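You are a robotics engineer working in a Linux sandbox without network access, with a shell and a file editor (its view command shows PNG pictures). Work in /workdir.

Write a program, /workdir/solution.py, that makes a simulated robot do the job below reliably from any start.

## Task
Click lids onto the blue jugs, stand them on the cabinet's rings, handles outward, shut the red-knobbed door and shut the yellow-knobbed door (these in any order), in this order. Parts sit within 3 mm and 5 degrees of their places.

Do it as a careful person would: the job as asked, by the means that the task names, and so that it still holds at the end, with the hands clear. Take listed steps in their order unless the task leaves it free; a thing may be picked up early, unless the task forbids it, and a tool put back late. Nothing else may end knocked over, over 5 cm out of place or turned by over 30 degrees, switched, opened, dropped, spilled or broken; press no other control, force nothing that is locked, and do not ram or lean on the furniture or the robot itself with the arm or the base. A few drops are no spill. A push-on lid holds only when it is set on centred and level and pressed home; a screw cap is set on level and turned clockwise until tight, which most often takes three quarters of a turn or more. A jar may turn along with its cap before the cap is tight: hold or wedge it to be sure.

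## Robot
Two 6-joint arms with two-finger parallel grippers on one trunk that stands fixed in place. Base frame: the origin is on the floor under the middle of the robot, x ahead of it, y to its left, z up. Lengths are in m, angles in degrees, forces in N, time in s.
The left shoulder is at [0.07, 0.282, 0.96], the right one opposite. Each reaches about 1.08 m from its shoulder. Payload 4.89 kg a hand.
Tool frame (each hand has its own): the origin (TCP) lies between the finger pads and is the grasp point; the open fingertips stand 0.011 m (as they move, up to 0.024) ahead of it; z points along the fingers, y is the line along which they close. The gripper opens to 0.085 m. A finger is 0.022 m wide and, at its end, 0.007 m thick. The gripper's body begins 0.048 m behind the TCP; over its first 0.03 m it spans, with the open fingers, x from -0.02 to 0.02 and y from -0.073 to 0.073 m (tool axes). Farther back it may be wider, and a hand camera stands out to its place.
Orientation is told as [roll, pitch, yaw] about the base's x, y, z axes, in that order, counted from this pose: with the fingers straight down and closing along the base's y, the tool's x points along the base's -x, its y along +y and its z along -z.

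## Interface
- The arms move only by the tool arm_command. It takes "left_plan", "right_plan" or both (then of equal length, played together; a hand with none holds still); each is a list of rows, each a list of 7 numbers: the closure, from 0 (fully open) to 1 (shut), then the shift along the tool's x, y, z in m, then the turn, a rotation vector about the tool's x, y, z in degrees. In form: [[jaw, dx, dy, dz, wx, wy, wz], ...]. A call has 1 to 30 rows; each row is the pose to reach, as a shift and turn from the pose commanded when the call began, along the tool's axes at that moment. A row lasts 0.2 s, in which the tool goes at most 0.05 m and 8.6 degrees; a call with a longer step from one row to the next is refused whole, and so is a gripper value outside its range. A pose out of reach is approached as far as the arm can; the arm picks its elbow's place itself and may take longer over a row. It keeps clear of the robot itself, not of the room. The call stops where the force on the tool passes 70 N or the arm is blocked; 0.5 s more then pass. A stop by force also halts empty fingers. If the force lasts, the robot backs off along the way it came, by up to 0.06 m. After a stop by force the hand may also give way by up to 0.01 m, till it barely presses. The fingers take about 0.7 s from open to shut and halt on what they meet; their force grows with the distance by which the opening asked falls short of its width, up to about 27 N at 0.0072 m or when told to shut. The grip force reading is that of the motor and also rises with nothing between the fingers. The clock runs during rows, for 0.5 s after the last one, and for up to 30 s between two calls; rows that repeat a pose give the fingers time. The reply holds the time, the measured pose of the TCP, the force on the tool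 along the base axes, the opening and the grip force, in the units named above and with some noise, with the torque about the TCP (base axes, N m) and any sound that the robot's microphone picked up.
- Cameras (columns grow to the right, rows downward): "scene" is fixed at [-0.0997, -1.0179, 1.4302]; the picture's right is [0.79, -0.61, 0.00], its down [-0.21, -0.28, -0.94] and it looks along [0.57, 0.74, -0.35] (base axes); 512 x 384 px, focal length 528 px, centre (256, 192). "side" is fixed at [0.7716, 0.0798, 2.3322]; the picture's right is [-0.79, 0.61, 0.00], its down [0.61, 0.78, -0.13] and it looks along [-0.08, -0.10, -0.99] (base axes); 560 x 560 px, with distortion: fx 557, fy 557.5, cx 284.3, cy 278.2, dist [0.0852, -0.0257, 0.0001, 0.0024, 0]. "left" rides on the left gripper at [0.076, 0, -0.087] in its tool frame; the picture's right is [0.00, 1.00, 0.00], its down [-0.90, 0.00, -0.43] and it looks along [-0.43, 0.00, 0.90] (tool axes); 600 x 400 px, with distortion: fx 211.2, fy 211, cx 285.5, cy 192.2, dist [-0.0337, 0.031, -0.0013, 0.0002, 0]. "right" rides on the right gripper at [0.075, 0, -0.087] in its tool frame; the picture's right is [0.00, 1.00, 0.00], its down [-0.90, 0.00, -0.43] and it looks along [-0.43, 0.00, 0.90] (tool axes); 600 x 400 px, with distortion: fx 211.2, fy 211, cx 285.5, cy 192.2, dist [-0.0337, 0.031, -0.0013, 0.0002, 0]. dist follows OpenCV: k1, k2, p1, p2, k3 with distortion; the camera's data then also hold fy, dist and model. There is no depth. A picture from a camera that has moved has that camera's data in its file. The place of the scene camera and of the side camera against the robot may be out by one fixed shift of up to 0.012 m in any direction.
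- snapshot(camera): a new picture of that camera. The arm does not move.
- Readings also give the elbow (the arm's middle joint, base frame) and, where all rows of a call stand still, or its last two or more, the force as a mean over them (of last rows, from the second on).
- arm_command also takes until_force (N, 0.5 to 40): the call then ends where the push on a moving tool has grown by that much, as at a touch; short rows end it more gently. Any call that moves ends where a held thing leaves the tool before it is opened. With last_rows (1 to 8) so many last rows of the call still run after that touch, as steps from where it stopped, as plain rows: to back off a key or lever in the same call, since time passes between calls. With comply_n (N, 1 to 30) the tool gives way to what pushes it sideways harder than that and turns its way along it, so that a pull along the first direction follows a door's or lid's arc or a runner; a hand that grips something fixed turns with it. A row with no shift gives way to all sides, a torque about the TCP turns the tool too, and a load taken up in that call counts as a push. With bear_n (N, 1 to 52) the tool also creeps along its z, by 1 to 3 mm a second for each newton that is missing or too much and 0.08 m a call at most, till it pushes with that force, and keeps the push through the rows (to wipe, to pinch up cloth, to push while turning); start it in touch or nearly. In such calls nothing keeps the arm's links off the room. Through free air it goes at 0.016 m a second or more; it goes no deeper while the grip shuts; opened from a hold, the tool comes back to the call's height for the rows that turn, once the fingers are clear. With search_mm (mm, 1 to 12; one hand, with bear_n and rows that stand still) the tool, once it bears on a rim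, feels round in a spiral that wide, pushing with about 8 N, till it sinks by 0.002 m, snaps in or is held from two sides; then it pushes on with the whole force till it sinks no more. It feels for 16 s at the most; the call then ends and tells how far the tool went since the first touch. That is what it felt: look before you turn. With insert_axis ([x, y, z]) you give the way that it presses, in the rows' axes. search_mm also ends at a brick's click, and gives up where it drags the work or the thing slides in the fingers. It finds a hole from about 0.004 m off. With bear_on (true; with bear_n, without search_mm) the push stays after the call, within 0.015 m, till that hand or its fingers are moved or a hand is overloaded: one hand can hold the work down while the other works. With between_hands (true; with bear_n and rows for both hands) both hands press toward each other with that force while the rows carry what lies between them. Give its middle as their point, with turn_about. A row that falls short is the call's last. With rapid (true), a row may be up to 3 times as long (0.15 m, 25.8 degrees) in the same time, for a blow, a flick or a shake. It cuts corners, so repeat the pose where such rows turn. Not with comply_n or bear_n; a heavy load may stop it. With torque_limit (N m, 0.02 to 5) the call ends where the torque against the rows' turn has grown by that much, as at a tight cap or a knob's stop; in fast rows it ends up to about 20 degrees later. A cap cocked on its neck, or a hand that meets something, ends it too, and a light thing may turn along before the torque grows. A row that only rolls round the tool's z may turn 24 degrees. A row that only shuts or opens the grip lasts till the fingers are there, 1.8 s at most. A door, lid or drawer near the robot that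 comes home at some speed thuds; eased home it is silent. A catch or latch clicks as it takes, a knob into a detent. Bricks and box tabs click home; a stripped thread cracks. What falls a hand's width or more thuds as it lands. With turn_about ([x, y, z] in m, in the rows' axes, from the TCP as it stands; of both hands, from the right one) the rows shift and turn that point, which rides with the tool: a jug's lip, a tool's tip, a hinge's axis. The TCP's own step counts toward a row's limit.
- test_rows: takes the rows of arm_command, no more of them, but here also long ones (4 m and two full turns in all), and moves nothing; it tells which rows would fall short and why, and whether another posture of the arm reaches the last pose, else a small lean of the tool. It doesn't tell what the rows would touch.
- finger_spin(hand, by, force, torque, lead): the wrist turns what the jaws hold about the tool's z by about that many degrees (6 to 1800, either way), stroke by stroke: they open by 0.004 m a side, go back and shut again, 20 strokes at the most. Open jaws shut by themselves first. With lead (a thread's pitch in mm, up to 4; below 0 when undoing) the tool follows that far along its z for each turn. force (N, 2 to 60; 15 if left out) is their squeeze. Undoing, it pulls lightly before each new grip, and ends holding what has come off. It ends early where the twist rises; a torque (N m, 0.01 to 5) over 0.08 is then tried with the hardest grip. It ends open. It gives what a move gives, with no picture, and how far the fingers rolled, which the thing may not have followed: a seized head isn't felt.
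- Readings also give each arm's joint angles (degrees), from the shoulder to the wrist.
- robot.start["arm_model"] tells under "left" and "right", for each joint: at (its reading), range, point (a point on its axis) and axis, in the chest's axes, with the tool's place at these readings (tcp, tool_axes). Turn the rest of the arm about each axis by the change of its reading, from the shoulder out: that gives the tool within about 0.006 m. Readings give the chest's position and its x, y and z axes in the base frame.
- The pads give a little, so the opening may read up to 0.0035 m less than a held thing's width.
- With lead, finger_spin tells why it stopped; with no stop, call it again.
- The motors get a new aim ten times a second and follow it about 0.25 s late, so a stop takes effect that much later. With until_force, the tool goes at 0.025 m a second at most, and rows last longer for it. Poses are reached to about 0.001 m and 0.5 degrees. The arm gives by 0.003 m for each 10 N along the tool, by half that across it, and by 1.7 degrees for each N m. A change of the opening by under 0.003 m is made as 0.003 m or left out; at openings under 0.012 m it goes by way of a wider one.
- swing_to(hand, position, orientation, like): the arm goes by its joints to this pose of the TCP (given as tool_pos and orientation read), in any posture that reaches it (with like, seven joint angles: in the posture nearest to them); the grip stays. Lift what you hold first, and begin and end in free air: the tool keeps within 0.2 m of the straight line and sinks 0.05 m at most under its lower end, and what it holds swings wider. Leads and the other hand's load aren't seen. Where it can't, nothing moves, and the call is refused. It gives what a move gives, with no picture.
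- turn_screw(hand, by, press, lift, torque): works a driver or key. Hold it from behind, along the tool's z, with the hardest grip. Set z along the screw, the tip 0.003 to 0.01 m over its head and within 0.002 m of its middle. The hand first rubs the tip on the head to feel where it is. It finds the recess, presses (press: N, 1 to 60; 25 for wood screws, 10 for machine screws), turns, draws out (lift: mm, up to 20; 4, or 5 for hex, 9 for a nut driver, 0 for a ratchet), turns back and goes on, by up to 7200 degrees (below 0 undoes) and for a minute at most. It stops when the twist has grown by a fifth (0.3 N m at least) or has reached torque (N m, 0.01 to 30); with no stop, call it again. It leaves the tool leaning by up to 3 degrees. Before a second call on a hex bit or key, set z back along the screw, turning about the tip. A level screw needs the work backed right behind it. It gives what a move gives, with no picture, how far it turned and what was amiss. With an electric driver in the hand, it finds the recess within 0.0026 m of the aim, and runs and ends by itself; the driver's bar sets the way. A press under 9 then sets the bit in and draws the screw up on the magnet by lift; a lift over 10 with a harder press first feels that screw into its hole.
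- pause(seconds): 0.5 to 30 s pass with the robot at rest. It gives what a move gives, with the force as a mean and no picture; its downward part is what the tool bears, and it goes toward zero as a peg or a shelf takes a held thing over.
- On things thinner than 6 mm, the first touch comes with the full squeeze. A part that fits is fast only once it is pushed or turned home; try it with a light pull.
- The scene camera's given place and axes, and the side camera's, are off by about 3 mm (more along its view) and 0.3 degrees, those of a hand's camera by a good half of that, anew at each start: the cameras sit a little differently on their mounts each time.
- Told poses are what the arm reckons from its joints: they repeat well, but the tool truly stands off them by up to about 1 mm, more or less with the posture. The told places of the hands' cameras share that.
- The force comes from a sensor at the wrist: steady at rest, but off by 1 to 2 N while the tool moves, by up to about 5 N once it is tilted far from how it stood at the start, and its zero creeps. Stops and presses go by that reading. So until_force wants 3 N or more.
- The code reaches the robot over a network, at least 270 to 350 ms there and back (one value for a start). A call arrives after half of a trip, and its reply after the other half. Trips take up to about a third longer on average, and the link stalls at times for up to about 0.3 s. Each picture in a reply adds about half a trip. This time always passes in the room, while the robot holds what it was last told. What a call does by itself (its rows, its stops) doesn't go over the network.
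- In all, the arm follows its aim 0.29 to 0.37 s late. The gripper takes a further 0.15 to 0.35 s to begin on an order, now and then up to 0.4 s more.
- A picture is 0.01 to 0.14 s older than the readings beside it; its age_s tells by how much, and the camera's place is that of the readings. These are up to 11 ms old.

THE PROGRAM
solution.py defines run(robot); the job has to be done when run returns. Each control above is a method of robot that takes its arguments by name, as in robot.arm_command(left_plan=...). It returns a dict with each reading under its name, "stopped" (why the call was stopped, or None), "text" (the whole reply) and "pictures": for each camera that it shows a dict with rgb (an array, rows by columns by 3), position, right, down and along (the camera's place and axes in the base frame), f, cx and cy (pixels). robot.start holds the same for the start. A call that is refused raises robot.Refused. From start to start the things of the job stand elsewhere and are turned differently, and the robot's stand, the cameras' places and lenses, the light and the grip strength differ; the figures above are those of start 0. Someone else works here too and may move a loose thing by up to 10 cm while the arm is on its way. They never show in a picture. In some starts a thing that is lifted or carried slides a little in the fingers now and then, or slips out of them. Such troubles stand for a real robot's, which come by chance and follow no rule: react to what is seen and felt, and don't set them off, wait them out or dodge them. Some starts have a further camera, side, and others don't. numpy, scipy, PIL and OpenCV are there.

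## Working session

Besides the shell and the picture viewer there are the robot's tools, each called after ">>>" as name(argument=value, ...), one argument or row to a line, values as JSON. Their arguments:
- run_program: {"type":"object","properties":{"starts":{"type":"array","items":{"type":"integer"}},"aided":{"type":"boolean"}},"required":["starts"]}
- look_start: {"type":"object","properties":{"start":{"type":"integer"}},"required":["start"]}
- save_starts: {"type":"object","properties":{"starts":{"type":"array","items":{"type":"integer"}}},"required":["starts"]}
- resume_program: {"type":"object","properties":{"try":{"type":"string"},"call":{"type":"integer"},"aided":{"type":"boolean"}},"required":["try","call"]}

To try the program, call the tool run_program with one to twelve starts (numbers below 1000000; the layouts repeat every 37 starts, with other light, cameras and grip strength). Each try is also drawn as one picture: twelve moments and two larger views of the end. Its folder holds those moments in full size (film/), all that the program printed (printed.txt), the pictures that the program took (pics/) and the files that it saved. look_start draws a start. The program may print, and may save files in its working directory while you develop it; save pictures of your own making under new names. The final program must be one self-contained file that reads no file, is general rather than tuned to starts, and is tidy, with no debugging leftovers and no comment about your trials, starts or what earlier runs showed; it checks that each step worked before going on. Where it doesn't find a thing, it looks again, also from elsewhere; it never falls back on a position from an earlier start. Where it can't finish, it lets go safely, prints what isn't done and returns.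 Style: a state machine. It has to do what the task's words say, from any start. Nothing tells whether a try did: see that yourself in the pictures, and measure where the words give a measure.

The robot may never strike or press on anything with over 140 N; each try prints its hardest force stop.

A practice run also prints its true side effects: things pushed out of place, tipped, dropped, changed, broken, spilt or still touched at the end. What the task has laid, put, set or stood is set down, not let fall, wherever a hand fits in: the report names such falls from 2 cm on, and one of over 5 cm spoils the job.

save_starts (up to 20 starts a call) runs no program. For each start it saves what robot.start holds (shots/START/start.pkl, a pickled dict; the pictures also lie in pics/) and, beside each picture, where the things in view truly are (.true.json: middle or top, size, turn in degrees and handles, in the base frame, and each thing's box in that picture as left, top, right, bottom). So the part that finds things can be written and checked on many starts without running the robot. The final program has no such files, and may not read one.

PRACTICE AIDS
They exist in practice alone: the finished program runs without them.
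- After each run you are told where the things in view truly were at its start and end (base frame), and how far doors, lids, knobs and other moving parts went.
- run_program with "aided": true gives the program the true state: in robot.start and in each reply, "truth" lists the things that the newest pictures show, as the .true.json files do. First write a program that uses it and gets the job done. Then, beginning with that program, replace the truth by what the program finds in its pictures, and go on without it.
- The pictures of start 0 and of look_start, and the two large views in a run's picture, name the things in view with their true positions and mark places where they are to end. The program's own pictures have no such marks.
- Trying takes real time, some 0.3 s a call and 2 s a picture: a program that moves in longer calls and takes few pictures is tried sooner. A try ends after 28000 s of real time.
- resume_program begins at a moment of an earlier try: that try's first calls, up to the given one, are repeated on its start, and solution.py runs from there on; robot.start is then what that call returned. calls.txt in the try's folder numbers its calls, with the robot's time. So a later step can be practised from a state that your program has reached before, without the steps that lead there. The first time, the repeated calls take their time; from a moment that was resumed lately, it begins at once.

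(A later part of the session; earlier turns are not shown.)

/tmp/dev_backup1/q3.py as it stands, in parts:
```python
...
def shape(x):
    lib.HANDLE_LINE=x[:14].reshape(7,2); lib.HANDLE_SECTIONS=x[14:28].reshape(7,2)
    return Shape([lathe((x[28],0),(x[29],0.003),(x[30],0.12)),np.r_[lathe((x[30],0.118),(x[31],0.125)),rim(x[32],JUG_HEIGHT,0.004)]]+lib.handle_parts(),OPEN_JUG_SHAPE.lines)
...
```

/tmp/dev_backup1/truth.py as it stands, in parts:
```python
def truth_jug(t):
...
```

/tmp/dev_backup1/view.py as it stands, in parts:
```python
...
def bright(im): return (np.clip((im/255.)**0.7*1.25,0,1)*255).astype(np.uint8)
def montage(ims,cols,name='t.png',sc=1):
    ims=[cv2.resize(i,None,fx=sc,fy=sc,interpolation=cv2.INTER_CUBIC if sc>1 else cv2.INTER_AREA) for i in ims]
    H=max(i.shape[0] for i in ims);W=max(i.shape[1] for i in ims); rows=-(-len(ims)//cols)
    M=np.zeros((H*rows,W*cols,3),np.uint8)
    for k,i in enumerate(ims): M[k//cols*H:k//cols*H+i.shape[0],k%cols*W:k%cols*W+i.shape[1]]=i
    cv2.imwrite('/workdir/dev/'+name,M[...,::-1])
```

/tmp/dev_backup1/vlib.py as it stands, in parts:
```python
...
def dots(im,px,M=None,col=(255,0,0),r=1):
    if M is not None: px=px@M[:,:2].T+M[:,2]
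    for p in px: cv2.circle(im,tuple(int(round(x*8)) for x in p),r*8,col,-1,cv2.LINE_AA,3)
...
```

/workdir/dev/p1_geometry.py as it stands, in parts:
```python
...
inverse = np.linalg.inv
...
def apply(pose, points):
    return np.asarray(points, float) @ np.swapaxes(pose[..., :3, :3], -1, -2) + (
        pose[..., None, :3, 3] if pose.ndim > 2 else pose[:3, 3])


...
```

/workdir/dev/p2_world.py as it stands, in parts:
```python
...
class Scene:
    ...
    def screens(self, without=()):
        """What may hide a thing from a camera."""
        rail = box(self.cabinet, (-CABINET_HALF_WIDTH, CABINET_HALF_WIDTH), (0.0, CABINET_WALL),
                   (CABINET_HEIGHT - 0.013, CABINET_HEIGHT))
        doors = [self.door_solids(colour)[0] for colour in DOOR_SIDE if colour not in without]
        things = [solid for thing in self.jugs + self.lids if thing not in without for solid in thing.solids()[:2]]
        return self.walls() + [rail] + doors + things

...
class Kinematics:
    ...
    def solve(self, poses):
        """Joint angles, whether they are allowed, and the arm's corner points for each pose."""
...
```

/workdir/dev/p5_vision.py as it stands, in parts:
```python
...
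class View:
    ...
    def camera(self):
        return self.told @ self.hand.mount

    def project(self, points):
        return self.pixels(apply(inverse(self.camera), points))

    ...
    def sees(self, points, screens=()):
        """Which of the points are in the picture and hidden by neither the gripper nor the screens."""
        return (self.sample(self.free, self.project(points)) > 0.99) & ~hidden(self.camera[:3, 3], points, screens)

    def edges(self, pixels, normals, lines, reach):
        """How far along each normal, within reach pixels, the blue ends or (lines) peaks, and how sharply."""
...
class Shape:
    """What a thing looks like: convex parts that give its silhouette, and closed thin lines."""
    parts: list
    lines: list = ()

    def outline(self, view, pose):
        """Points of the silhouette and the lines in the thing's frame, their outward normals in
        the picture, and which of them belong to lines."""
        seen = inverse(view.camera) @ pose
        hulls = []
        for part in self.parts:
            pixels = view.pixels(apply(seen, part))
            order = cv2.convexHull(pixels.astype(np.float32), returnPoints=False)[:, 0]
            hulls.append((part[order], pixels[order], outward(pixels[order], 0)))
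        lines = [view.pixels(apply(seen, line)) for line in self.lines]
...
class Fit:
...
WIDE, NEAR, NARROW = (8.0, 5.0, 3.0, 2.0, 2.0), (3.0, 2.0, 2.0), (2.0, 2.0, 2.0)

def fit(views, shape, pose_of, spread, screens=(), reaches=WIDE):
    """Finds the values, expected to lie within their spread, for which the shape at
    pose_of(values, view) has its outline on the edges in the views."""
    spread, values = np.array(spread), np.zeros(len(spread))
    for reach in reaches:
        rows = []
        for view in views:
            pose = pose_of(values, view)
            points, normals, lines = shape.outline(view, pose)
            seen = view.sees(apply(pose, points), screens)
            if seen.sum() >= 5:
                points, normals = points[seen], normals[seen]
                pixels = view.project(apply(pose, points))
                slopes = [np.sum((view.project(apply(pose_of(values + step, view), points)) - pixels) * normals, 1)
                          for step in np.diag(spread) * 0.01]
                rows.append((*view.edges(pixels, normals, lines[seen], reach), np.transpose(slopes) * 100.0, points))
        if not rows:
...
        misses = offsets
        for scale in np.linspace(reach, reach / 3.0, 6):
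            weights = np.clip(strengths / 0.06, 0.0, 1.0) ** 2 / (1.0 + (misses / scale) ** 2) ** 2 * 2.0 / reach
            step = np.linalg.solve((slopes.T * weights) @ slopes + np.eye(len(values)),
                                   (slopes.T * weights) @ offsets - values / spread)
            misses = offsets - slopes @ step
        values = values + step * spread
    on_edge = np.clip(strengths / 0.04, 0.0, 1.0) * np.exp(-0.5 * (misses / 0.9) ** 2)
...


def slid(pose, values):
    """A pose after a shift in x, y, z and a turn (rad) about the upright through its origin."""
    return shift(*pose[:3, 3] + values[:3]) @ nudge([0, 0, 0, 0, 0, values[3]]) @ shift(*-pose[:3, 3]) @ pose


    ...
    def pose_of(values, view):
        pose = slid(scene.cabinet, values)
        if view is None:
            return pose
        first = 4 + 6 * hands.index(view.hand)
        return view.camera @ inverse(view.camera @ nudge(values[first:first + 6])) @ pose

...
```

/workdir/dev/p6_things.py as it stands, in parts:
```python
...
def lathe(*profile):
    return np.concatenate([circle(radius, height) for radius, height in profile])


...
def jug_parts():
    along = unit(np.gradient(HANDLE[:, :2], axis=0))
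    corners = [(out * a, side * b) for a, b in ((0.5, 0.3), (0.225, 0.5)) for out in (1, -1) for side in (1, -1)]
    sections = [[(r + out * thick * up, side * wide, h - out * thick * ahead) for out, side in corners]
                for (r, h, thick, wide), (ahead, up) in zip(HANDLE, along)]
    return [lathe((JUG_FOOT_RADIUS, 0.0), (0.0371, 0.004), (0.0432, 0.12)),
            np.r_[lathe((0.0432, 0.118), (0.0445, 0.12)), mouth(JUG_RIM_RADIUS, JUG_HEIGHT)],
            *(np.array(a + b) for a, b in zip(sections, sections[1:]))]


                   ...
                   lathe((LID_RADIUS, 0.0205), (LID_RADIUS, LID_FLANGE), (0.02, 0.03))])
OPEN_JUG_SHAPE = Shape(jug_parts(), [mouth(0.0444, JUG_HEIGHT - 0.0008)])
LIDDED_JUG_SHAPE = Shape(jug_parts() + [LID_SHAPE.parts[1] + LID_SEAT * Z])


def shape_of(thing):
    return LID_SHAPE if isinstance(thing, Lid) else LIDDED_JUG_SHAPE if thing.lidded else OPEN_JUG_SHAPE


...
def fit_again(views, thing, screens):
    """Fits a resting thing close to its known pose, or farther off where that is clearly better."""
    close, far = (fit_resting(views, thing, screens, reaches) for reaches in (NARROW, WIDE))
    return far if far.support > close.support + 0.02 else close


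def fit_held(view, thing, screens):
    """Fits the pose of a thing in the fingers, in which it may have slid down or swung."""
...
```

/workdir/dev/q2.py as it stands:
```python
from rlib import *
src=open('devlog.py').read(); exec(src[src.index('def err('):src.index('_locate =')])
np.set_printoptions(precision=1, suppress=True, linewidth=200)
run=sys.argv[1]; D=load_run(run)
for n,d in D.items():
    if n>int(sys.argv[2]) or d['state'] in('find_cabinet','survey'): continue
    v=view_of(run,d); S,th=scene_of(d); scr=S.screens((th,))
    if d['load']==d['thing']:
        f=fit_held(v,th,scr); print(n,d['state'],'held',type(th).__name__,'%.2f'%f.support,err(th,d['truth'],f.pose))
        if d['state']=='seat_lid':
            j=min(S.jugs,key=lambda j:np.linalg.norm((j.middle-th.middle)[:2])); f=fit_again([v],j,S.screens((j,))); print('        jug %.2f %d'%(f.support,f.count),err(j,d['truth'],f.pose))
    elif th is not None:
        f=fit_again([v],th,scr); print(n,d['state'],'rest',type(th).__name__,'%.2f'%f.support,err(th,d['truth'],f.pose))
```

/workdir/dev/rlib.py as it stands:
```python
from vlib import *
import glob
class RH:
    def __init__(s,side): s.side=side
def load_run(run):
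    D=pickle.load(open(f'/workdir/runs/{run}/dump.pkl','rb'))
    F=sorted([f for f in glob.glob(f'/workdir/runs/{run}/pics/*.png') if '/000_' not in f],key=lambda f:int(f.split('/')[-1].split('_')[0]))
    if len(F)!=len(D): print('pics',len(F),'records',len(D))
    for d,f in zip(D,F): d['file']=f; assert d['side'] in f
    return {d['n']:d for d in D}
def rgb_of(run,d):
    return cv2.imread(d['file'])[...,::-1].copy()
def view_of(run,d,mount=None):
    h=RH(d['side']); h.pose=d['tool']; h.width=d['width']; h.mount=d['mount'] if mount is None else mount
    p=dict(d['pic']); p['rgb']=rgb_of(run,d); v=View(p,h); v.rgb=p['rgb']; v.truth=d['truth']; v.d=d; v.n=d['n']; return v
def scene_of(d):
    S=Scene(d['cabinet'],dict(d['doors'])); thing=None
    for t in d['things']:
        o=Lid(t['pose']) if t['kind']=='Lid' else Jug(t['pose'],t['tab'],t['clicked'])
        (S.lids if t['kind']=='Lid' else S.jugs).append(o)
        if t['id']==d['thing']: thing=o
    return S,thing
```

```bash
cd /workdir/dev; python3 - <<'E'
s=open('p5_vision.py').read()
s=s.replace('''    lines: list = ()

    def outline''','''    lines: list = ()
    haze: float = 0.1  # by how many pixels the whole silhouette may look too wide or too narrow

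    def outline''')
a=s.index("def fit(views"); b=s.index("def slid")
s=s[:a]+'''def fit(views, shape, pose_of, spread, screens=(), reaches=WIDE):
    """Finds the values, expected to lie within their spread, for which the shape at
    pose_of(values, view) has its outline on the edges in the views."""
    spread, values = np.array(spread), np.zeros(len(spread))
    for reach in reaches:
        rows = []
        for view in views:
            pose = pose_of(values, view)
            points, normals, lines = shape.outline(view, pose)
            seen = view.sees(apply(pose, points), screens)
            if seen.sum() >= 5:
                points, normals, lines = points[seen], normals[seen], lines[seen]
                pixels = view.project(apply(pose, points))
                slopes = [100.0 * np.sum((view.project(apply(pose_of(values + step, view), points)) - pixels)
                                         * normals, 1) for step in np.diag(spread) / 100.0]
                rows.append((*view.edges(pixels, normals, lines, reach),
                             np.transpose([*slopes, shape.haze * ~lines]), points))
        if not rows:
            return Fit(pose_of(values, None), values, 0.0, np.zeros((0, 3)))
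        offsets, strengths, slopes, points = (np.concatenate(column) for column in zip(*rows))
        misses = offsets
        for scale in np.linspace(reach, reach / 3.0, 6):
            weights = np.clip(strengths / 0.06, 0.0, 1.0) ** 2 / (1.0 + (misses / scale) ** 2) ** 2 * 2.0 / reach
            step = np.linalg.solve((slopes.T * weights) @ slopes + np.eye(len(values) + 1),
                                   (slopes.T * weights) @ offsets - np.r_[values / spread, 0.0])
            misses = offsets - slopes @ step
        values = values + step[:-1] * spread
    on_edge = np.clip(strengths / 0.04, 0.0, 1.0) * np.exp(-0.5 * (misses / 0.9) ** 2)
    return Fit(pose_of(values, None), values, float(on_edge.mean()), points)


'''+s[b:]
open('p5_vision.py','w').write(s)
s=open('p6_things.py').read()
s=s.replace("(0.0371, 0.004), (0.0432, 0.12))","(0.0366, 0.004), (0.0429, 0.12))").replace("lathe((0.0432, 0.118), (0.0445, 0.12))","lathe((0.0429, 0.118), (0.0443, 0.121))")
s=s.replace("JUG_HEIGHT - 0.0008)])","JUG_HEIGHT - 0.0008)], haze=0.5)").replace("LID_SEAT * Z])\n\n\ndef shape_of","LID_SEAT * Z], haze=0.5)\n\n\ndef shape_of")
open('p6_things.py','w').write(s)
E
python3 q2.py 010_start2 245 | grep Jug; python3 q2.py 010_start13 420 | cut -c1-110
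```

```text
164 approach rest Jug 0.90 err [-1.1 -0.2 -0.7] [-0.9 -0.3 -0.2] dyaw -0 tilt 0/0
166 approach rest Jug 0.90 err [-0.4  0.7 -0.7] [-0.1  0.4 -0.2] dyaw -0 tilt 0/0
169 take rest Jug 0.83 err [-0.4  0.5 -0.7] [-0.2  0.3 -0.2] dyaw -0 tilt 0/0
172 take held Jug 0.90 err [-0.3  0.2 -0.5] [-0.8  0.6 -0.1] dyaw -0 tilt 0/0
177 carry held Jug 0.93 err [ 0.3 -0.6 -0.9] [-0.7 -0.3  0.2] dyaw 0 tilt 5/5
182 set_down rest Jug 0.88 err [ 0.7 -0.6 -0.7] [ 0.3 -0.6 -0.2] dyaw -0 tilt 0/0
188 approach rest Jug 0.92 err [-0.2 -1.7 -0.7] [-0.7 -1.7 -0.2] dyaw -0 tilt 0/0
191 approach rest Jug 0.78 err [-0.2 -0.5 -0.7] [-0.7 -0.6 -0.2] dyaw -1 tilt 0/0
194 take rest Jug 0.70 err [-0.1 -0.7 -0.7] [-0.6 -0.8 -0.2] dyaw -1 tilt 0/0
197 take held Jug 0.67 err [ 0.2 -0.5  0.9] [-0.7 -0.6  0.5] dyaw 0 tilt 0/0
199 carry held Jug 0.64 err [-1.1 -0.2  0.8] [ 0.  -1.1  0.3] dyaw 1 tilt 0/0
204 shelve held Jug 0.76 err [-1.2 -0.   0.6] [-0.5 -1.3 -0.7] dyaw 1 tilt 1/0
207 shelve held Jug 0.70 err [-0.4 -0.5  0.5] [ 1.6 -2.3  0.8] dyaw 2 tilt 0/0
210 shelve rest Jug 0.82 err [ 1.8  1.5 -1.1] [ 3.4  0.2 -0.6] dyaw 1 tilt 0/0
212 approach rest Jug 0.53 err [-8.3 -6.  -1.1] [-5.6 -8.4 -0.6] dyaw 3 tilt 0/0
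214 approach rest Jug 0.52 err [-7.5 -6.3 -1.1] [-4.1 -9.4 -0.6] dyaw 4 tilt 0/0
217 take rest Jug 0.45 err [-3.7 -6.9 -1.1] [-0.7 -9.5 -0.6] dyaw 3 tilt 0/0
221 take held Jug 0.67 err [-2.1 -0.9  0.7] [-0.7 -2.4 -1. ] dyaw 2 tilt 0/1
223 carry held Jug 0.68 err [ 1.3  2.1 -4.2] [ 2.1 -0.4 -7.6] dyaw 2 tilt 4/0
228 shelve held Jug 0.79 err [-1.6 -0.5  0.7] [-0.1 -2.2 -0.9] dyaw 2 tilt 4/3
231 shelve held Jug 0.65 err [-0.5  0.3 -5.6] [ 0.4 -0.6 -4.7] dyaw 2 tilt 3/3
233 shelve held Jug 0.72 err [ 1.5  1.7 -0.9] [ 3.8  1.6 -0.6] dyaw 1 tilt 0/0
236 shelve held Jug 0.69 err [1.2 1.6 0.6] [ 3.5 -0.6  0.8] dyaw 3 tilt 0/0
238 shelve held Jug 0.72 err [ 2.   1.7 -1.2] [ 3.8 -0.9 -0.9] dyaw 3 tilt 0/0
241 shelve held Jug 0.77 err [-0.8 -0.3  0.3] [ 1.3 -2.2  0.5] dyaw 3 tilt 0/0
244 shelve rest Jug 0.81 err [ 2.5  1.5 -1.1] [ 4.2 -0.9 -0.6] dyaw 3 tilt 0/0
43 approach rest Lid 0.99 err [-0.9 -1.3 -0.2]  dyaw -0 tilt 0/0
45 approach rest Lid 0.90 err [-0.4 -0.7 -0.2]  dyaw -0 tilt 0/0
48 take rest Lid 0.88 err [-0.1 -0.6 -0.2]  dyaw -0 tilt 0/0
51 take held Lid 0.97 err [-0.5 -0.1  0.3]  dyaw 0 tilt 0/0
55 carry held Lid 0.87 err [ 0.5 -1.1  0.4]  dyaw 1 tilt 0/0
56 seat_lid held Lid 0.87 err [ 0.5 -1.1  0.4]  dyaw 2 tilt 0/0
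        jug 0.89 88 err [ 0.5 -0.1 -0.7] [ 0.1 -0.1 -0.2] dyaw 0 tilt 0/0
58 seat_lid held Lid 0.88 err [-0.7 -0.9  1.1]  dyaw 2 tilt 0/0
        jug 0.85 149 err [-0.3 -0.1 -0.7] [-0.6 -0.3 -0.2] dyaw 0 tilt 0/0
60 seat_lid held Lid 0.85 err [-0.1 -0.4  0.8]  dyaw 2 tilt 0/0
        jug 0.90 87 err [ 0.6 -0.7 -0.7] [ 0.3 -1.5 -0.2] dyaw -0 tilt 0/0
75 approach rest Lid 0.98 err [-0.5 -0.9 -0.2]  dyaw -1 tilt 0/0
77 approach rest Lid 0.94 err [ 0.1  0.5 -0.2]  dyaw -1 tilt 0/0
80 take rest Lid 0.88 err [-0.3  0.3 -0.2]  dyaw -1 tilt 0/0
83 take held Lid 0.92 err [-1.  -0.2  0.5]  dyaw -0 tilt 0/0
88 carry held Lid 0.56 err [ 0.4 -0.1 -0.2]  dyaw -0 tilt 0/0
89 seat_lid held Lid 0.58 err [ 0.5  0.  -0.3]  dyaw 0 tilt 0/0
        jug 0.76 202 err [-1.   0.7 -0.7] [-0.5  0.2 -0.2] dyaw -1 tilt 0/0
91 seat_lid held Lid 0.53 err [-0.4  0.1  0.2]  dyaw 0 tilt 0/0
        jug 0.80 205 err [-0.4 -0.4 -0.7] [-0.  -0.9 -0.2] dyaw -1 tilt 0/0
93 seat_lid held Lid 0.56 err [ 1.  -0.   0.3]  dyaw 1 tilt 0/0
        jug 0.76 205 err [-0.9  0.6 -0.7] [-0.3  0.  -0.2] dyaw -1 tilt 0/0
99 seat_lid held Lid 0.59 err [0.7 0.4 0.8]  dyaw 0 tilt 0/0
        jug 0.74 202 err [-0.9  1.  -0.7] [-0.2  0.5 -0.2] dyaw -1 tilt 0/0
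101 seat_lid held Lid 0.53 err [0.2 0.  1. ]  dyaw -0 tilt 0/0
        jug 0.77 203 err [-0.1 -0.3 -0.7] [ 0.4 -0.8 -0.2] dyaw -1 tilt 0/0
103 seat_lid held Lid 0.57 err [0.5 0.3 0.5]  dyaw -0 tilt 0/0
        jug 0.75 203 err [-0.9  0.7 -0.7] [-0.3  0.2 -0.2] dyaw -1 tilt 0/0
122 approach rest Jug 0.60 err [-2.1 -1.4 -0.4] [-0.8 -2.  -1.5] dyaw -5 tilt 86/88
124 approach rest Jug 0.80 err [-0.7 -1.   0.7] [-0.2 -1.   0.4] dyaw -1 tilt 86/86
127 take rest Jug 0.70 err [-0.8 -1.1  1.8] [-0.7 -2.2  3.7] dyaw 1 tilt 86/86
130 take held Jug 0.65 err [-0.7 -2.   1.3] [-1. -1.  2.] dyaw -0 tilt 86/86
132 carry held Jug 0.60 err [-1.2 -0.6  0.1] [-0.1  1.   0.4] dyaw -1 tilt 0/0
138 set_down rest Jug 0.67 err [-0.8 -0.3 -0.7] [-0.4 -0.2 -0.2] dyaw -0 tilt 0/0
143 approach rest Lid 0.98 err [-1.  -0.4 -0.2]  dyaw 1 tilt 0/0
145 approach rest Lid 0.85 err [-0.7 -1.1 -0.2]  dyaw 1 tilt 0/0
148 take rest Lid 0.84 err [-0.4 -0.9 -0.2]  dyaw 1 tilt 0/0
151 take held Lid 0.93 err [-0.3 -0.8  0.2]  dyaw 0 tilt 0/0
155 carry held Lid 0.71 err [ 0.1 -1.   1.1]  dyaw 0 tilt 0/0
156 seat_lid held Lid 0.70 err [ 0.1 -0.9  1.1]  dyaw 0 tilt 0/0
        jug 0.79 120 err [-1.9 -0.8 -0.7] [-1.6 -1.3 -0.2] dyaw 0 tilt 0/0
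158 seat_lid held Lid 0.93 err [ 0.1 -0.5  0.6]  dyaw 0 tilt 0/0
        jug 0.95 144 err [-1.1 -0.  -0.7] [-0.8 -0.5 -0.2] dyaw 0 tilt 0/0
160 seat_lid held Lid 0.69 err [ 0.2 -1.   0.7]  dyaw 0 tilt 0/0
        jug 0.81 118 err [-1.9 -1.  -0.7] [-1.7 -1.6 -0.2] dyaw 0 tilt 0/0
166 seat_lid held Lid 0.68 err [ 0.3 -0.9  0.9]  dyaw 0 tilt 0/0
        jug 0.81 120 err [-1.8 -1.  -0.7] [-1.6 -1.5 -0.2] dyaw 0 tilt 0/0
168 seat_lid held Lid 0.92 err [ 0.  -0.8  0.4]  dyaw 0 tilt 0/0
        jug 0.94 146 err [-1.   0.1 -0.7] [-0.8 -0.3 -0.2] dyaw 0 tilt 0/0
170 seat_lid held Lid 0.70 err [-0.1 -0.5  0.2]  dyaw 1 tilt 1/1
        jug 0.80 116 err [-1.7 -0.9 -0.7] [-1.5 -1.5 -0.2] dyaw 0 tilt 0/0
189 approach rest Jug 0.93 err [-0.3 -0.8 -0.7] [ 0.3 -1.1 -0.2] dyaw 0 tilt 0/0
192 approach rest Jug 0.91 err [ 0.4 -0.9 -0.7] [ 1.  -0.8 -0.2] dyaw 1 tilt 0/0
195 take rest Jug 0.90 err [ 0.7 -0.6 -0.7] [ 1.3 -0.5 -0.2] dyaw 1 tilt 0/0
198 take held Jug 0.91 err [ 1.  -0.8  0.3] [ 0.6 -0.   1. ] dyaw 0 tilt 0/0
203 carry held Jug 0.93 err [-0.9 -1.4  0.2] [-0.6 -1.4 -0.3] dyaw 0 tilt 0/0
209 set_down rest Jug 0.89 err [-0.9 -0.6 -0.7] [-0.3 -0.6 -0.2] dyaw 1 tilt 0/0
216 approach rest Jug 0.91 err [-0.9 -1.  -0.7] [-0.3 -1.1 -0.2] dyaw 1 tilt 0/0
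219 approach rest Jug 0.81 err [-0.8  0.2 -0.7] [-0.2  0.1 -0.2] dyaw 1 tilt 0/0
222 take rest Jug 0.80 err [-1.3 -0.7 -0.7] [-0.6 -0.8 -0.2] dyaw 1 tilt 0/0
225 take held Jug 0.76 err [-1.  -1.6  0.7] [-0.2 -1.7  1.3] dyaw 1 tilt 0/0
227 carry held Jug 0.72 err [-1.3 -0.8  1. ] [-0.3 -1.5  0.5] dyaw 1 tilt 0/0
232 shelve held Jug 0.83 err [-0.6 -1.2  1.5] [ 0.7 -3.1  0.2] dyaw 2 tilt 1/0
237 shelve held Jug 0.81 err [-1.4 -1.7  0.5] [ 0.9 -2.9  0.5] dyaw 2 tilt 0/0
240 shelve rest Jug 0.89 err [ 0.9 -0.1 -0.7] [ 3.4 -1.3 -0.2] dyaw 3 tilt 0/0
242 approach rest Jug 0.54 err [-9.6 -7.3 -0.7] [-7.4 -8.2 -0.2] dyaw 2 tilt 0/0
244 approach rest Jug 0.54 err [-8.7 -8.  -0.7] [ -5.3 -10.   -0.2] dyaw 4 tilt 0/0
247 take rest Jug 0.51 err [-5.8 -7.2 -0.7] [  0.4 -11.8  -0.2] dyaw 7 tilt 0/0
251 take held Jug 0.78 err [-1.5 -1.9  1.6] [-0.6 -2.2  1. ] dyaw 1 tilt 0/0
253 carry held Jug 0.77 err [-1.4 -1.4  1.6] [-0.9 -1.5  1.3] dyaw 0 tilt 1/0
258 shelve held Jug 0.87 err [-1.2 -1.1  1.4] [-0.6 -1.3  1.1] dyaw 1 tilt 1/0
263 shelve held Jug 0.84 err [-1.  -0.7  0.9] [-0.8 -1.9  0.9] dyaw 1 tilt 0/0
266 shelve rest Jug 0.85 err [ 0.9  0.9 -0.7] [ 1.5 -0.3 -0.2] dyaw 1 tilt 0/0
268 approach rest Jug 0.60 err [-8.7 -8.5 -0.7] [-8.7 -9.1 -0.2] dyaw 1 tilt 0/0
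270 approach rest Jug 0.55 err [-8.3 -6.6 -0.7] [-7.9 -7.7 -0.2] dyaw 1 tilt 0/0
298 approach rest Jug 0.75 err [-0.5  0.6 -0.7] [-0.1  0.1 -0.2] dyaw -1 tilt 0/0
300 approach rest Jug 0.79 err [-0.8  0.6 -0.7] [ 0.2  0.3 -0.2] dyaw -1 tilt 0/0
303 take rest Jug 0.74 err [-0.5  0.8 -0.7] [ 0.2  0.4 -0.2] dyaw -1 tilt 0/0
306 take held Jug 0.74 err [-0.7  0.5 -0.2] [0.1 0.  0.5] dyaw -1 tilt 0/0
310 carry held Jug 0.77 err [-1.7 -1.2  1. ] [-1.5 -0.5  0.5] dyaw -1 tilt 0/0
317 set_down rest Jug 0.85 err [-1.3 -1.  -0.7] [-1.1 -0.3 -0.2] dyaw -1 tilt 0/0
320 approach rest Jug 0.92 err [-1.2 -0.9 -0.7] [-1.  -0.6 -0.2] dyaw -0 tilt 0/0
323 approach rest Jug 0.68 err [-0.6 -0.3 -0.7] [-0.4  0.2 -0.2] dyaw -1 tilt 0/0
326 take rest Jug 0.63 err [-1.1 -0.3 -0.7] [-0.8 -0.  -0.2] dyaw -0 tilt 0/0
329 take held Jug 0.63 err [ 2.6  0.1 -1.7] [ 2.5  0.3 -2.4] dyaw -0 tilt 0/1
331 carry held Jug 0.57 err [ 1.   1.2 -1.3] [ 1.1  1.1 -3.3] dyaw 0 tilt 1/0
336 shelve held Jug 0.88 err [-1.  -0.5  2.2] [-0.6 -0.7  2.5] dyaw -0 tilt 1/2
340 shelve held Jug 0.85 err [-3.2 -2.8  3.4] [-3.5 -2.6  5.2] dyaw -1 tilt 0/1
342 shelve held Jug 0.83 err [-3.3 -2.9  4.1] [-3.3 -1.4  6.1] dyaw -1 tilt 2/0
345 shelve held Jug 0.81 err [-2.1 -2.3  3.8] [-2.3 -0.9  6.2] dyaw -0 tilt 2/0
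348 shelve rest Jug 0.82 err [-0.4 -0.2 -0.8] [-0.6  0.4 -0.3] dyaw -1 tilt 0/0
350 approach rest Jug 0.55 err [-11.1  -8.2  -0.8] [-10.7  -8.3  -0.3] dyaw 0 tilt 0/0
352 approach rest Jug 0.56 err [-10.4  -9.1  -0.8] [ -8.8 -10.2  -0.3] dyaw 2 tilt 0/0
355 take rest Jug 0.40 err [-9.1 -9.2 -0.8] [ -4.8 -12.7  -0.3] dyaw 5 tilt 0/0
359 take held Jug 0.74 err [-2.2 -1.9  0.9] [-0.8 -3.3  0.1] dyaw 2 tilt 0/1
361 carry held Jug 0.59 err [-1.7 -1.8  1.5] [-0.4 -3.6 -0.8] dyaw 1 tilt 2/0
366 shelve held Jug 0.87 err [-1.9 -1.9  1. ] [-0.3 -4.9 -0.1] dyaw 3 tilt 2/1
371 shelve held Jug 0.87 err [-1.6 -1.4  1.9] [-0.3 -2.6  1. ] dyaw 1 tilt 0/0
373 shelve held Jug 0.88 err [-1.  -2.6  1.9] [ 0.2 -4.4  0.5] dyaw 3 tilt 1/0
378 shelve held Jug 0.86 err [-1.3 -1.9  0.9] [ 0.7 -3.8  0.9] dyaw 2 tilt 0/0
380 shelve held Jug 0.90 err [-0.9 -2.3  1.2] [ 0.7 -4.4  1.2] dyaw 2 tilt 1/0
384 shelve held Jug 0.83 err [-1.3 -2.2  0.9] [ 0.7 -4.   1. ] dyaw 3 tilt 0/0
387 shelve rest Jug 0.91 err [ 1.7  0.3 -0.8] [ 3.7 -1.4 -0.3] dyaw 3 tilt 0/0
389 approach rest Jug 0.55 err [-9.9 -7.9 -0.8] [ -7.6 -10.   -0.3] dyaw 3 tilt 0/0
391 approach rest Jug 0.56 err [-9.5 -8.3 -0.8] [ -6.9 -10.6  -0.3] dyaw 4 tilt 0/0
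394 take rest Jug 0.52 err [-7.6 -6.5 -0.8] [-5.2 -8.6 -0.3] dyaw 3 tilt 0/0
398 take held Jug 0.58 err [-2.1 -2.7  1.3] [-1.2 -3.5  0.2] dyaw 1 tilt 0/1
400 carry held Jug 0.58 err [-2.4 -2.7  0.8] [-1.9 -3.7 -0.3] dyaw 1 tilt 2/0
405 shelve held Jug 0.85 err [-2.3 -2.6  1.1] [-1.8 -3.4 -0.7] dyaw 1 tilt 2/1
409 shelve held Jug 0.82 err [-0.9 -1.2  1.1] [-0.7 -2.2  1.2] dyaw 1 tilt 0/0
412 shelve rest Jug 0.87 err [ 0.5  0.4 -0.9] [ 1.8  0.4 -0.4] dyaw 1 tilt 0/0
414 approach rest Jug 0.55 err [-9.7 -7.4 -0.9] [-8.5 -7.3 -0.4] dyaw 1 tilt 0/0
416 approach rest Jug 0.58 err [-9.7 -7.4 -0.9] [-8.6 -7.2 -0.4] dyaw 1 tilt 0/0
419 take rest Jug 0.50 err [-8.2 -6.  -0.9] [-6.8 -6.1 -0.4] dyaw 1 tilt 0/0
```

```bash
cd /workdir/dev; cat > q.py <<'E'
from rlib import *
def e(t,T,pose):
    isjug=isinstance(t,Jug); c=apply(pose,[0.0185,0,0.0735] if isjug else [0,0,0.023])
    u=min([u for u in T if u['name']==('small blue jug' if isjug else 'blue lid')],key=lambda u:np.linalg.norm(u['centre']-c))
    return ((pose[:3,3]-truth_jug(u)[:3,3]) if isjug else c-u['centre'])[:2]*1000
np.set_printoptions(precision=1, suppress=True, linewidth=200)
tot={}
for run in sys.argv[1:]:
    D=load_run(run); N=[n for n,d in D.items() if d['state']=='seat_lid']
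    for a,b in zip(N,N[1:]):
        if b-a not in(2,3) or (np.linalg.norm(D[a]['tool'][:2,3]-D[b]['tool'][:2,3])<0.04): continue
        S,th=scene_of(D[b]); j=min(S.jugs,key=lambda j:np.linalg.norm((j.middle-th.middle)[:2]))
        if np.linalg.norm((j.middle-th.middle)[:2])>0.01: continue
        va,vb=view_of(run,D[a]),view_of(run,D[b]); f=fit_held(vb,th,S.screens((th,))); el=e(th,vb.truth,f.pose); out=[]
        Sa,_=scene_of(D[a]); 
        for name,V,sz in (('side.5',[va],.0005),('side2',[va],.002),('both.5',[va,vb],.0005),('both1.2',[va,vb],.0012),('both3',[va,vb],.003),('over3',[vb],.003)):
            g=fit(V,shape_of(j),lambda x,_:slid(j.pose,x),(0.008,0.008,sz,0.1),S.screens((j,)),NEAR)
            r=e(j,vb.truth,g.pose)-el; out.append('%s z%.1f'%(r,g.values[2]*1000)); tot.setdefault(name,[]).append(np.linalg.norm(r))
        print(run,a,b,' '.join(out))
print({k:round(np.mean(v),2) for k,v in tot.items()})
E
python3 q.py 009_start2 009_start13 010_start2 010_start13
```

```text
009_start2 59 61 [-1.8 -2. ] z-0.1 [-1.6 -2.2] z-0.7 [-2.  -1.6] z0.2 [-2.1 -1.5] z0.5 [-2.2 -1.4] z0.7 [-2.2 -0.9] z-0.7
009_start13 60 62 [-1.2 -0.6] z0.0 [-1.2 -0.6] z0.1 [-1.9 -0.3] z0.9 [-2.1 -0.4] z1.3 [-2.2 -0.4] z1.5 [-2.   0.5] z0.5
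010_start2 57 59 [0.5 1.2] z-0.0 [0.5 1.3] z-0.1 [-0.   1.4] z-0.0 [-0.   1.4] z-0.0 [-0.   1.4] z-0.0 [-0.   1.4] z0.4
010_start2 88 90 [-0.5 -0.9] z0.1 [-0.7 -1. ] z0.6 [-0.7 -0.7] z0.4 [-1.  -0.9] z1.3 [-1.2 -1. ] z2.2 [-1.1 -0.8] z2.1
010_start2 98 100 [ 0.1 -0.6] z0.1 [-0.1 -0.7] z0.6 [ 0.  -0.5] z0.2 [-0.1 -0.6] z0.9 [-0.3 -0.7] z1.4 [-0.2 -0.7] z2.0
010_start2 108 110 [-0.4  0.8] z0.1 [-0.3  0.3] z1.4 [-0.2  0.5] z0.2 [-0.3  0.2] z0.9 [-0.4 -0.1] z2.1 [-0.5 -0.2] z1.9
010_start2 143 145 [-1.7 -1.2] z0.1 [-1.8 -1.4] z0.5 [-1.6 -1.2] z0.0 [-1.6 -1.2] z0.1 [-1.6 -1.2] z0.1 [-1.7 -1.2] z0.1
010_start13 58 60 [-0.1  0.2] z0.1 [-0.1  0. ] z1.4 [ 0.2 -0.1] z0.4 [ 0.  -0.2] z2.0 [-0.  -0.3] z2.7 [ 0.2 -0.3] z1.8
010_start13 91 93 [-1.6 -0.4] z0.2 [-1.7 -0.4] z0.5 [-2.2 -0.1] z1.1 [-2.5 -0.2] z1.6 [-2.5 -0.2] z1.8 [-2.4  0.3] z1.2
010_start13 101 103 [-0.7 -0.6] z0.2 [-0.9 -0.6] z0.7 [-1.6 -0.3] z1.1 [-1.9 -0.5] z1.7 [-2.  -0.5] z1.9 [-1.8  0.1] z0.8
010_start13 158 160 [-1.8  1.1] z-0.0 [-1.8  1.1] z-0.1 [-1.8  0.5] z0.4 [-1.5  0.7] z1.8 [-1.3  0.9] z2.6 [-1.4  0.8] z2.5
010_start13 168 170 [-1.3  1. ] z0.0 [-1.3  1. ] z-0.0 [-1.3 -0. ] z0.5 [-1.   0.3] z2.0 [-0.8  0.4] z2.6 [-1.   0.3] z2.0
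{'side.5': np.float64(1.38), 'side2': np.float64(1.39), 'both.5': np.float64(1.43), 'both1.2': np.float64(1.48), 'both3': np.float64(1.52), 'over3': np.float64(1.49)}
```

```bash
cd /workdir/dev; cat > zoom.py <<'E'
from rlib import *
run=sys.argv[1]; D=load_run(run); ims=[]
for n in map(int,sys.argv[2].split(',')):
    d=D[n]; v=view_of(run,d); S,th=scene_of(d)
    if d['load']==d['thing']: th.pose=fit_held(v,th,S.screens((th,))).pose
    x0,y0,w,h=map(int,sys.argv[3].split(',')); k=900/w
    M=np.float32([[k,0,-x0*k],[0,k,-y0*k]]); im=cv2.warpAffine(bright(v.rgb),M,(900,int(h*k)),flags=cv2.INTER_CUBIC)
    for t in S.jugs+S.lids:
        if (inverse(v.camera)@t.pose)[2,3]>0.03 and np.linalg.norm(t.middle-v.camera[:3,3])<0.3:
            if t is not th: t.pose=fit_again([v],t,S.screens((t,))).pose
            p,_,_=shape_of(t).outline(v,t.pose); w_=apply(t.pose,p); dots(im,v.project(w_)[v.sees(w_,S.screens((t,)))],M)
    ims.append(im)
montage(ims,2)
E
python3 zoom.py 010_start13 93,160 180,40,220,240
```

```text
(no output)
```

View /workdir/dev/t.png

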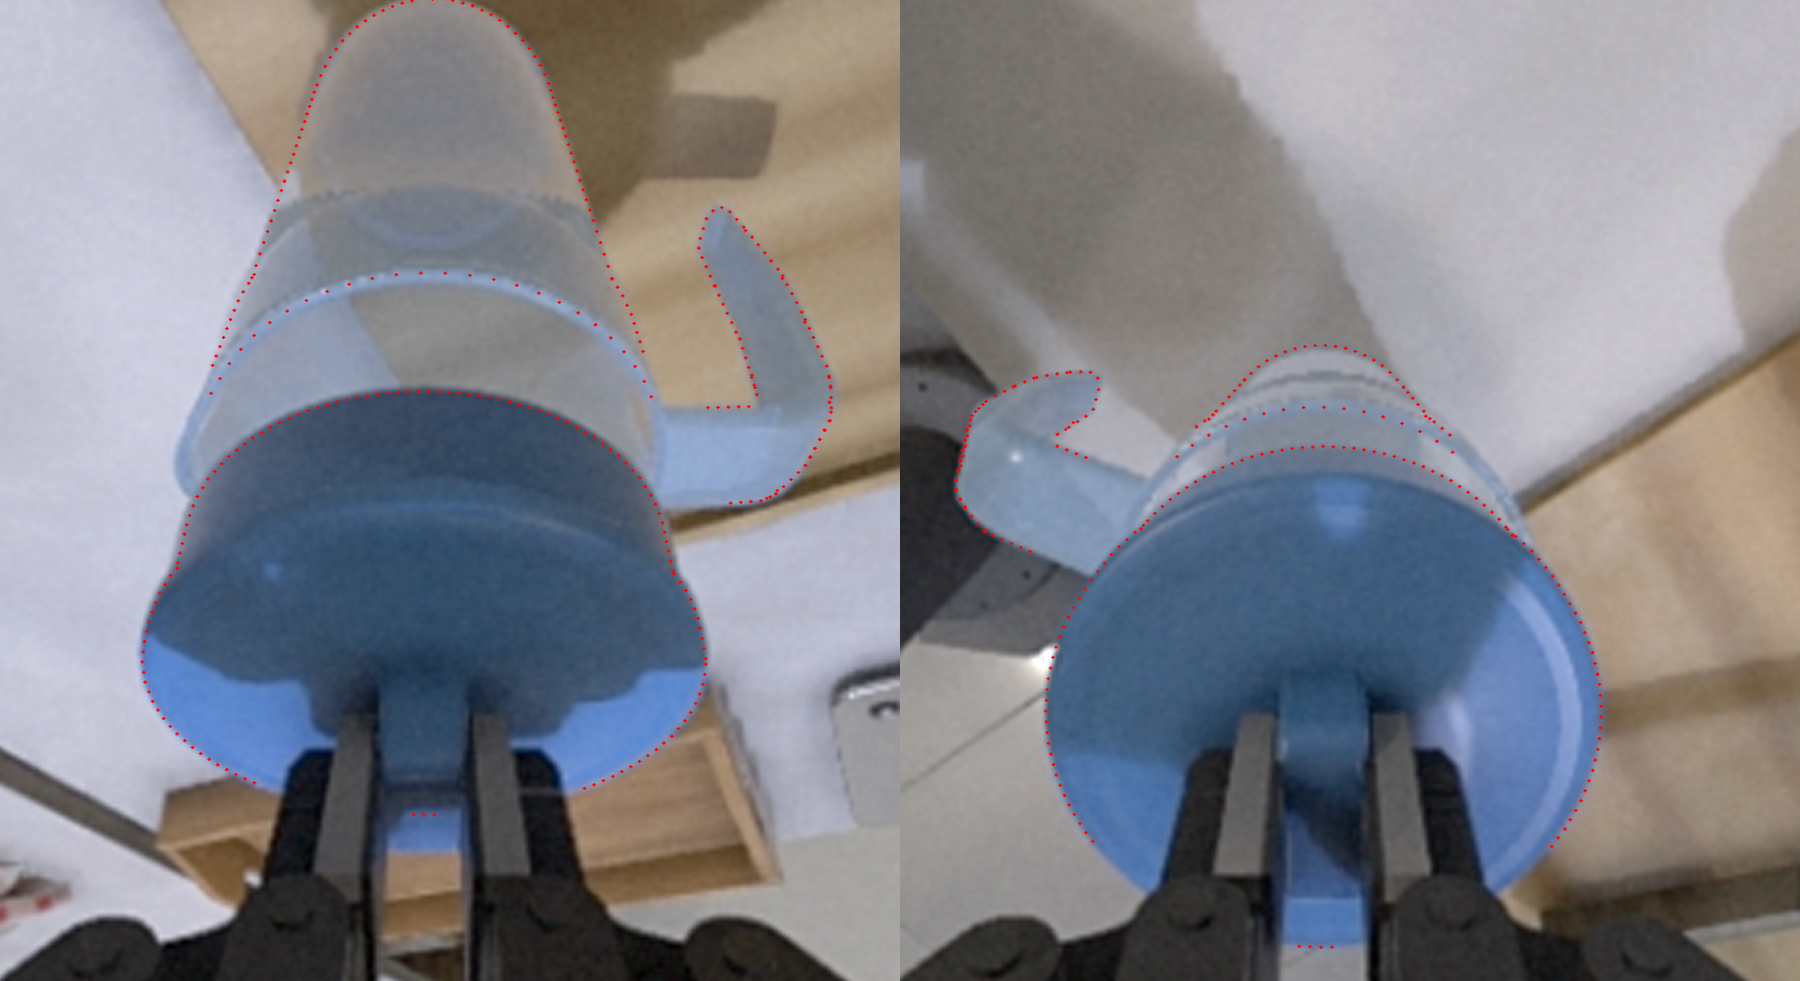

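```bash
cd /workdir/dev; python3 - <<'E'
s=open('q.py').read()
s=s.replace("g=fit(V,shape_of(j),lambda x,_:slid(j.pose,x),(0.008,0.008,sz,0.1),S.screens((j,)),NEAR)","g=fit(V,Shape([],OPEN_JUG_SHAPE.lines),lambda x,_:slid(j.pose,x),(0.008,0.008,sz,0.01),S.screens((j,)),NEAR)")
s=s.replace("truth_jug(u)[:3,3])","apply(truth_jug(u),[0.0004,0,0]))")
open('q.py','w').write(s)
E
python3 q.py 009_start2 009_start13 010_start2 010_start13; grep -h -A1 "touch" /workdir/runs/009_start*/log.txt | head -20;  grep -B1 -E "feel left (2[0-9]|[4-7])\.[0-9]" /workdir/runs/010_start13/log.txt | head -20
```

```text
009_start2 59 61 [-1.6 -2. ] z0.0 [-1.6 -2. ] z0.3 [-1.6 -1.7] z0.1 [-1.7 -1.7] z0.6 [-2.  -1.7] z1.4 [-1.7 -1.3] z0.2
009_start13 60 62 [-1.1 -0.9] z0.0 [-1.4 -0.7] z0.5 [-1.4 -0.2] z0.4 [-2.2 -0.2] z1.6 [-2.4 -0.2] z2.0 [-2.  0.] z1.1
010_start2 57 59 [-0.1  0.6] z0.0 [-0.1  0.6] z0.0 [-0.3  1.2] z0.0 [-0.3  1.2] z0.1 [-0.3  1.1] z0.4 [-0.3  1.1] z0.4
010_start2 88 90 [-0.8 -1.1] z0.0 [-1.  -1.1] z0.6 [-1.1 -0.5] z0.2 [-1.5 -0.8] z1.3 [-1.9 -1. ] z2.6 [-1.6 -0.5] z1.1
010_start2 98 100 [-0.2 -0.8] z0.0 [-0.4 -0.8] z0.5 [-0.4 -0.5] z0.2 [-0.7 -0.7] z1.1 [-1.  -0.8] z2.0 [-0.7 -0.6] z1.4
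010_start2 108 110 [-0.9  0.7] z0.0 [-0.9  0.7] z0.0 [-0.9  0.5] z0.1 [-0.9  0.4] z0.3 [-0.9  0.1] z1.0 [-0.9  0. ] z0.8
010_start2 143 145 [-1.3 -0.6] z0.0 [-1.4 -0.7] z0.3 [-1.4 -0.9] z0.2 [-1.5 -1. ] z0.6 [-1.7 -1.1] z1.0 [-1.6 -1.2] z0.7
010_start13 58 60 [-0.4  0.2] z0.1 [-0.5  0. ] z1.5 [0.1 0.2] z0.2 [-0.2  0. ] z1.6 [-0.4 -0.2] z2.7 [0.3 0.1] z0.7
010_start13 91 93 [-1.3 -0.9] z0.1 [-1.9 -0.6] z0.9 [-1.5 -0.1] z0.3 [-2.2 -0.2] z1.5 [-2.6 -0.2] z2.1 [-2.2 -0. ] z1.4
010_start13 101 103 [-0.3 -1.1] z0.1 [-1.  -0.8] z1.0 [-0.9 -0.5] z0.4 [-1.8 -0.4] z1.7 [-2.  -0.4] z2.1 [-1.8 -0.3] z1.4
010_start13 158 160 [-0.9  1.1] z0.0 [-0.9  1.1] z0.0 [-0.4  0.4] z0.0 [-0.4  0.4] z0.0 [-0.4  0.4] z0.3 [-0.4  0.4] z0.3
010_start13 168 170 [-0.5  0.8] z0.0 [-0.5  0.8] z0.0 [-0.1 -0.1] z0.0 [-0.1 -0.1] z0.0 [-0.1 -0. ] z0.1 [-0.1 -0. ] z0.1
{'side.5': np.float64(1.24), 'side2': np.float64(1.33), 'both.5': np.float64(1.08), 'both1.2': np.float64(1.36), 'both3': np.float64(1.53), 'over3': np.float64(1.31)}
      #62 r touch F=[1.4 1.  1.1] w=0.0118 []
    feel left 6.3
--
      #97 r touch F=[1.8 1.3 1. ] w=0.0118 []
    feel left 24.1
--
      #107 r touch F=[2.3 0.9 1.3] w=0.0118 []
    feel left 6.3
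--
      #135 l touch F=[-0.4 -1.6  3. ] w=0.0089 []
    feel left 7.4
--
      #164 r touch F=[ 0.6 -0.3  0.9] w=0.0118 []
    feel left 24.7
--
      #174 r touch F=[ 0.2 -0.2  0.9] w=0.0118 []
    feel left 6.8
--
      #206 l touch F=[-0.1 -0.1  0.5] w=0.0226 []
    feel left 7.9
```

```bash
cd /workdir/dev; cat base.py | head -70; sed -n '88,112p' /workdir/runs/010_start13/calls.txt | cut -c1-200; grep -n -i "search" exp*.py | head
```

```text
import numpy as np, cv2, time, pickle
from scipy.spatial.transform import Rotation as Rot
DOWN=np.diag([-1.,1.,-1.])
def rot(axis,deg): return Rot.from_rotvec(np.radians(deg)*np.asarray(axis,float)/np.linalg.norm(axis)).as_matrix()
def tool_axes(yaw,tilt=0.,roll=0.):
    """fingers lean by tilt from straight down toward heading yaw; roll about the fingers"""
    return rot([0,0,1],yaw)@rot([0,1,0],-tilt)@DOWN@rot([0,0,1],roll)
def from_rpy(o): return Rot.from_euler('xyz',o,degrees=True).as_matrix()@DOWN
def to_rpy(R): return Rot.from_matrix(R@DOWN).as_euler('xyz',degrees=True)
def ik(side,p,R,flip=1):
    s=1 if side=='right' else -1
    b=np.array([0.06,-s*0.42,0.96]); z=R[:,2]
    w=np.asarray(p)-0.242*z-b
    d=np.hypot(w[0],w[1])
    if d<0.14: return None
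    a=np.arctan2(w[1],w[0])-np.arcsin(s*0.134/d)
    f=np.array([np.cos(a),np.sin(a),0]); n=np.array([-np.sin(a),np.cos(a),0])
    e=np.cross(z,n); e=flip*e/np.linalg.norm(e)
    w4=w-0.1*e; r,h=w4@f,w4[2]
    c=(r*r+h*h-0.4255**2-0.392**2)/(2*0.4255*0.392)
    if abs(c)>1: return None
    q3=np.arccos(c); q2=np.arctan2(r,h)-np.arctan2(0.392*np.sin(q3),0.4255+0.392*c)
    q4=np.degrees(q2+q3-np.arctan2(e@f,e[2]))+90; q4=(q4+76)%360-76
    z0=np.cross(n,e)
    q5=90-s*np.degrees(np.arctan2(np.cross(z0,z)@e,z0@z)); q5=(q5+180)%360-180
    q6=s*np.degrees(np.arctan2(np.cross(-e,R[:,0])@z,-e@R[:,0]))
    return np.array([s*np.degrees(a),np.degrees(q2),0,np.degrees(q3),q4,q5,q6])
class Dev:
    def __init__(s,robot):
        s.r=robot; s.last=dict(robot.start); s.jaw={'left':0.,'right':0.}; s.pics=[]; s.truth=robot.start.get('truth')
    def take(s,rep):
        s.last.update(rep); return rep
    def pose(s,h): return np.array(s.last[h+'_tool_pos']),from_rpy(s.last[h+'_orientation'])
    def move(s,h,p,R=None,jaw=None,step=0.04,turn=8.,hold=0,**kw):
        p0,R0=s.pose(h); R=R0 if R is None else R; p=np.asarray(p,float)
        if jaw is not None: s.jaw[h]=jaw
        w=Rot.from_matrix(R0.T@R).as_rotvec(); d=R0.T@(p-p0)
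        n=int(max(1,np.ceil(np.linalg.norm(d)/step),np.ceil(np.degrees(np.linalg.norm(w))/turn)))
        if n+hold>30:
            s.move(h,(p0+p)/2,R0@Rot.from_rotvec(w/2).as_matrix(),jaw,step,turn,**kw); return s.move(h,p,R,jaw,step,turn,hold,**kw)
        rows=[[s.jaw[h],*(d*k/n).tolist(),*(np.degrees(w)*k/n).tolist()] for k in list(range(1,n+1))+[n]*hold]
        rep=s.take(s.r.arm_command(**{h+'_plan':rows},**kw))
        p1,R1=s.pose(h)
        print('move',h,'t=%.1f'%rep['time'],'at',p1.round(4),'err',((p1-p)*1000).round(1),'%.2f'%np.degrees(np.linalg.norm(Rot.from_matrix(R1.T@R).as_rotvec())),'F',rep[h+'_ft_force'],'w',rep[h+'_gripper_width'],rep['stopped'] or '',rep.get('sound',''))
        return rep
    def grip(s,h,jaw):
        s.jaw[h]=jaw
        rep=s.take(s.r.arm_command(**{h+'_plan':[[jaw,0,0,0,0,0,0]]}))
        print('grip',h,rep[h+'_gripper_width'],rep[h+'_grip_force'],rep[h+'_ft_force'],rep[h+'_ft_torque']); return rep
    def snap(s,c,tag=''):
        rep=s.take(s.r.snapshot(camera=c)); p=dict(rep['pictures'][c]); p['cam']=c; p['tag']=tag; p['truth']=rep.get('truth')
        p['read']={k:v for k,v in rep.items() if k not in('pictures','truth','text')}
        s.pics.append(p); return p
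    def save(s,name='dump.pkl'): pickle.dump(s.pics,open(name,'wb'))
def things(truth,name):
    if isinstance(truth,dict): truth=truth.get('things',truth)
    return [t for t in truth if t['name']==name]
88 199.8 s snapshot
89 200.5 s snapshot
90 203.0 s arm_command
91 203.4 s snapshot
92 205.8 s arm_command
93 206.3 s snapshot
94 208.2 s arm_command
95 209.8 s arm_command
96 211.4 s arm_command
97 214.4 s arm_command
98 216.4 s arm_command
99 216.7 s snapshot
100 219.2 s arm_command
101 219.7 s snapshot
102 222.2 s arm_command
103 222.5 s snapshot
104 224.4 s arm_command
105 226.0 s arm_command
106 227.6 s arm_command
107 233.0 s arm_command
108 234.5 s arm_command
109 236.1 s arm_command
110 237.7 s arm_command
111 239.4 s arm_command
112 241.0 s arm_command
```

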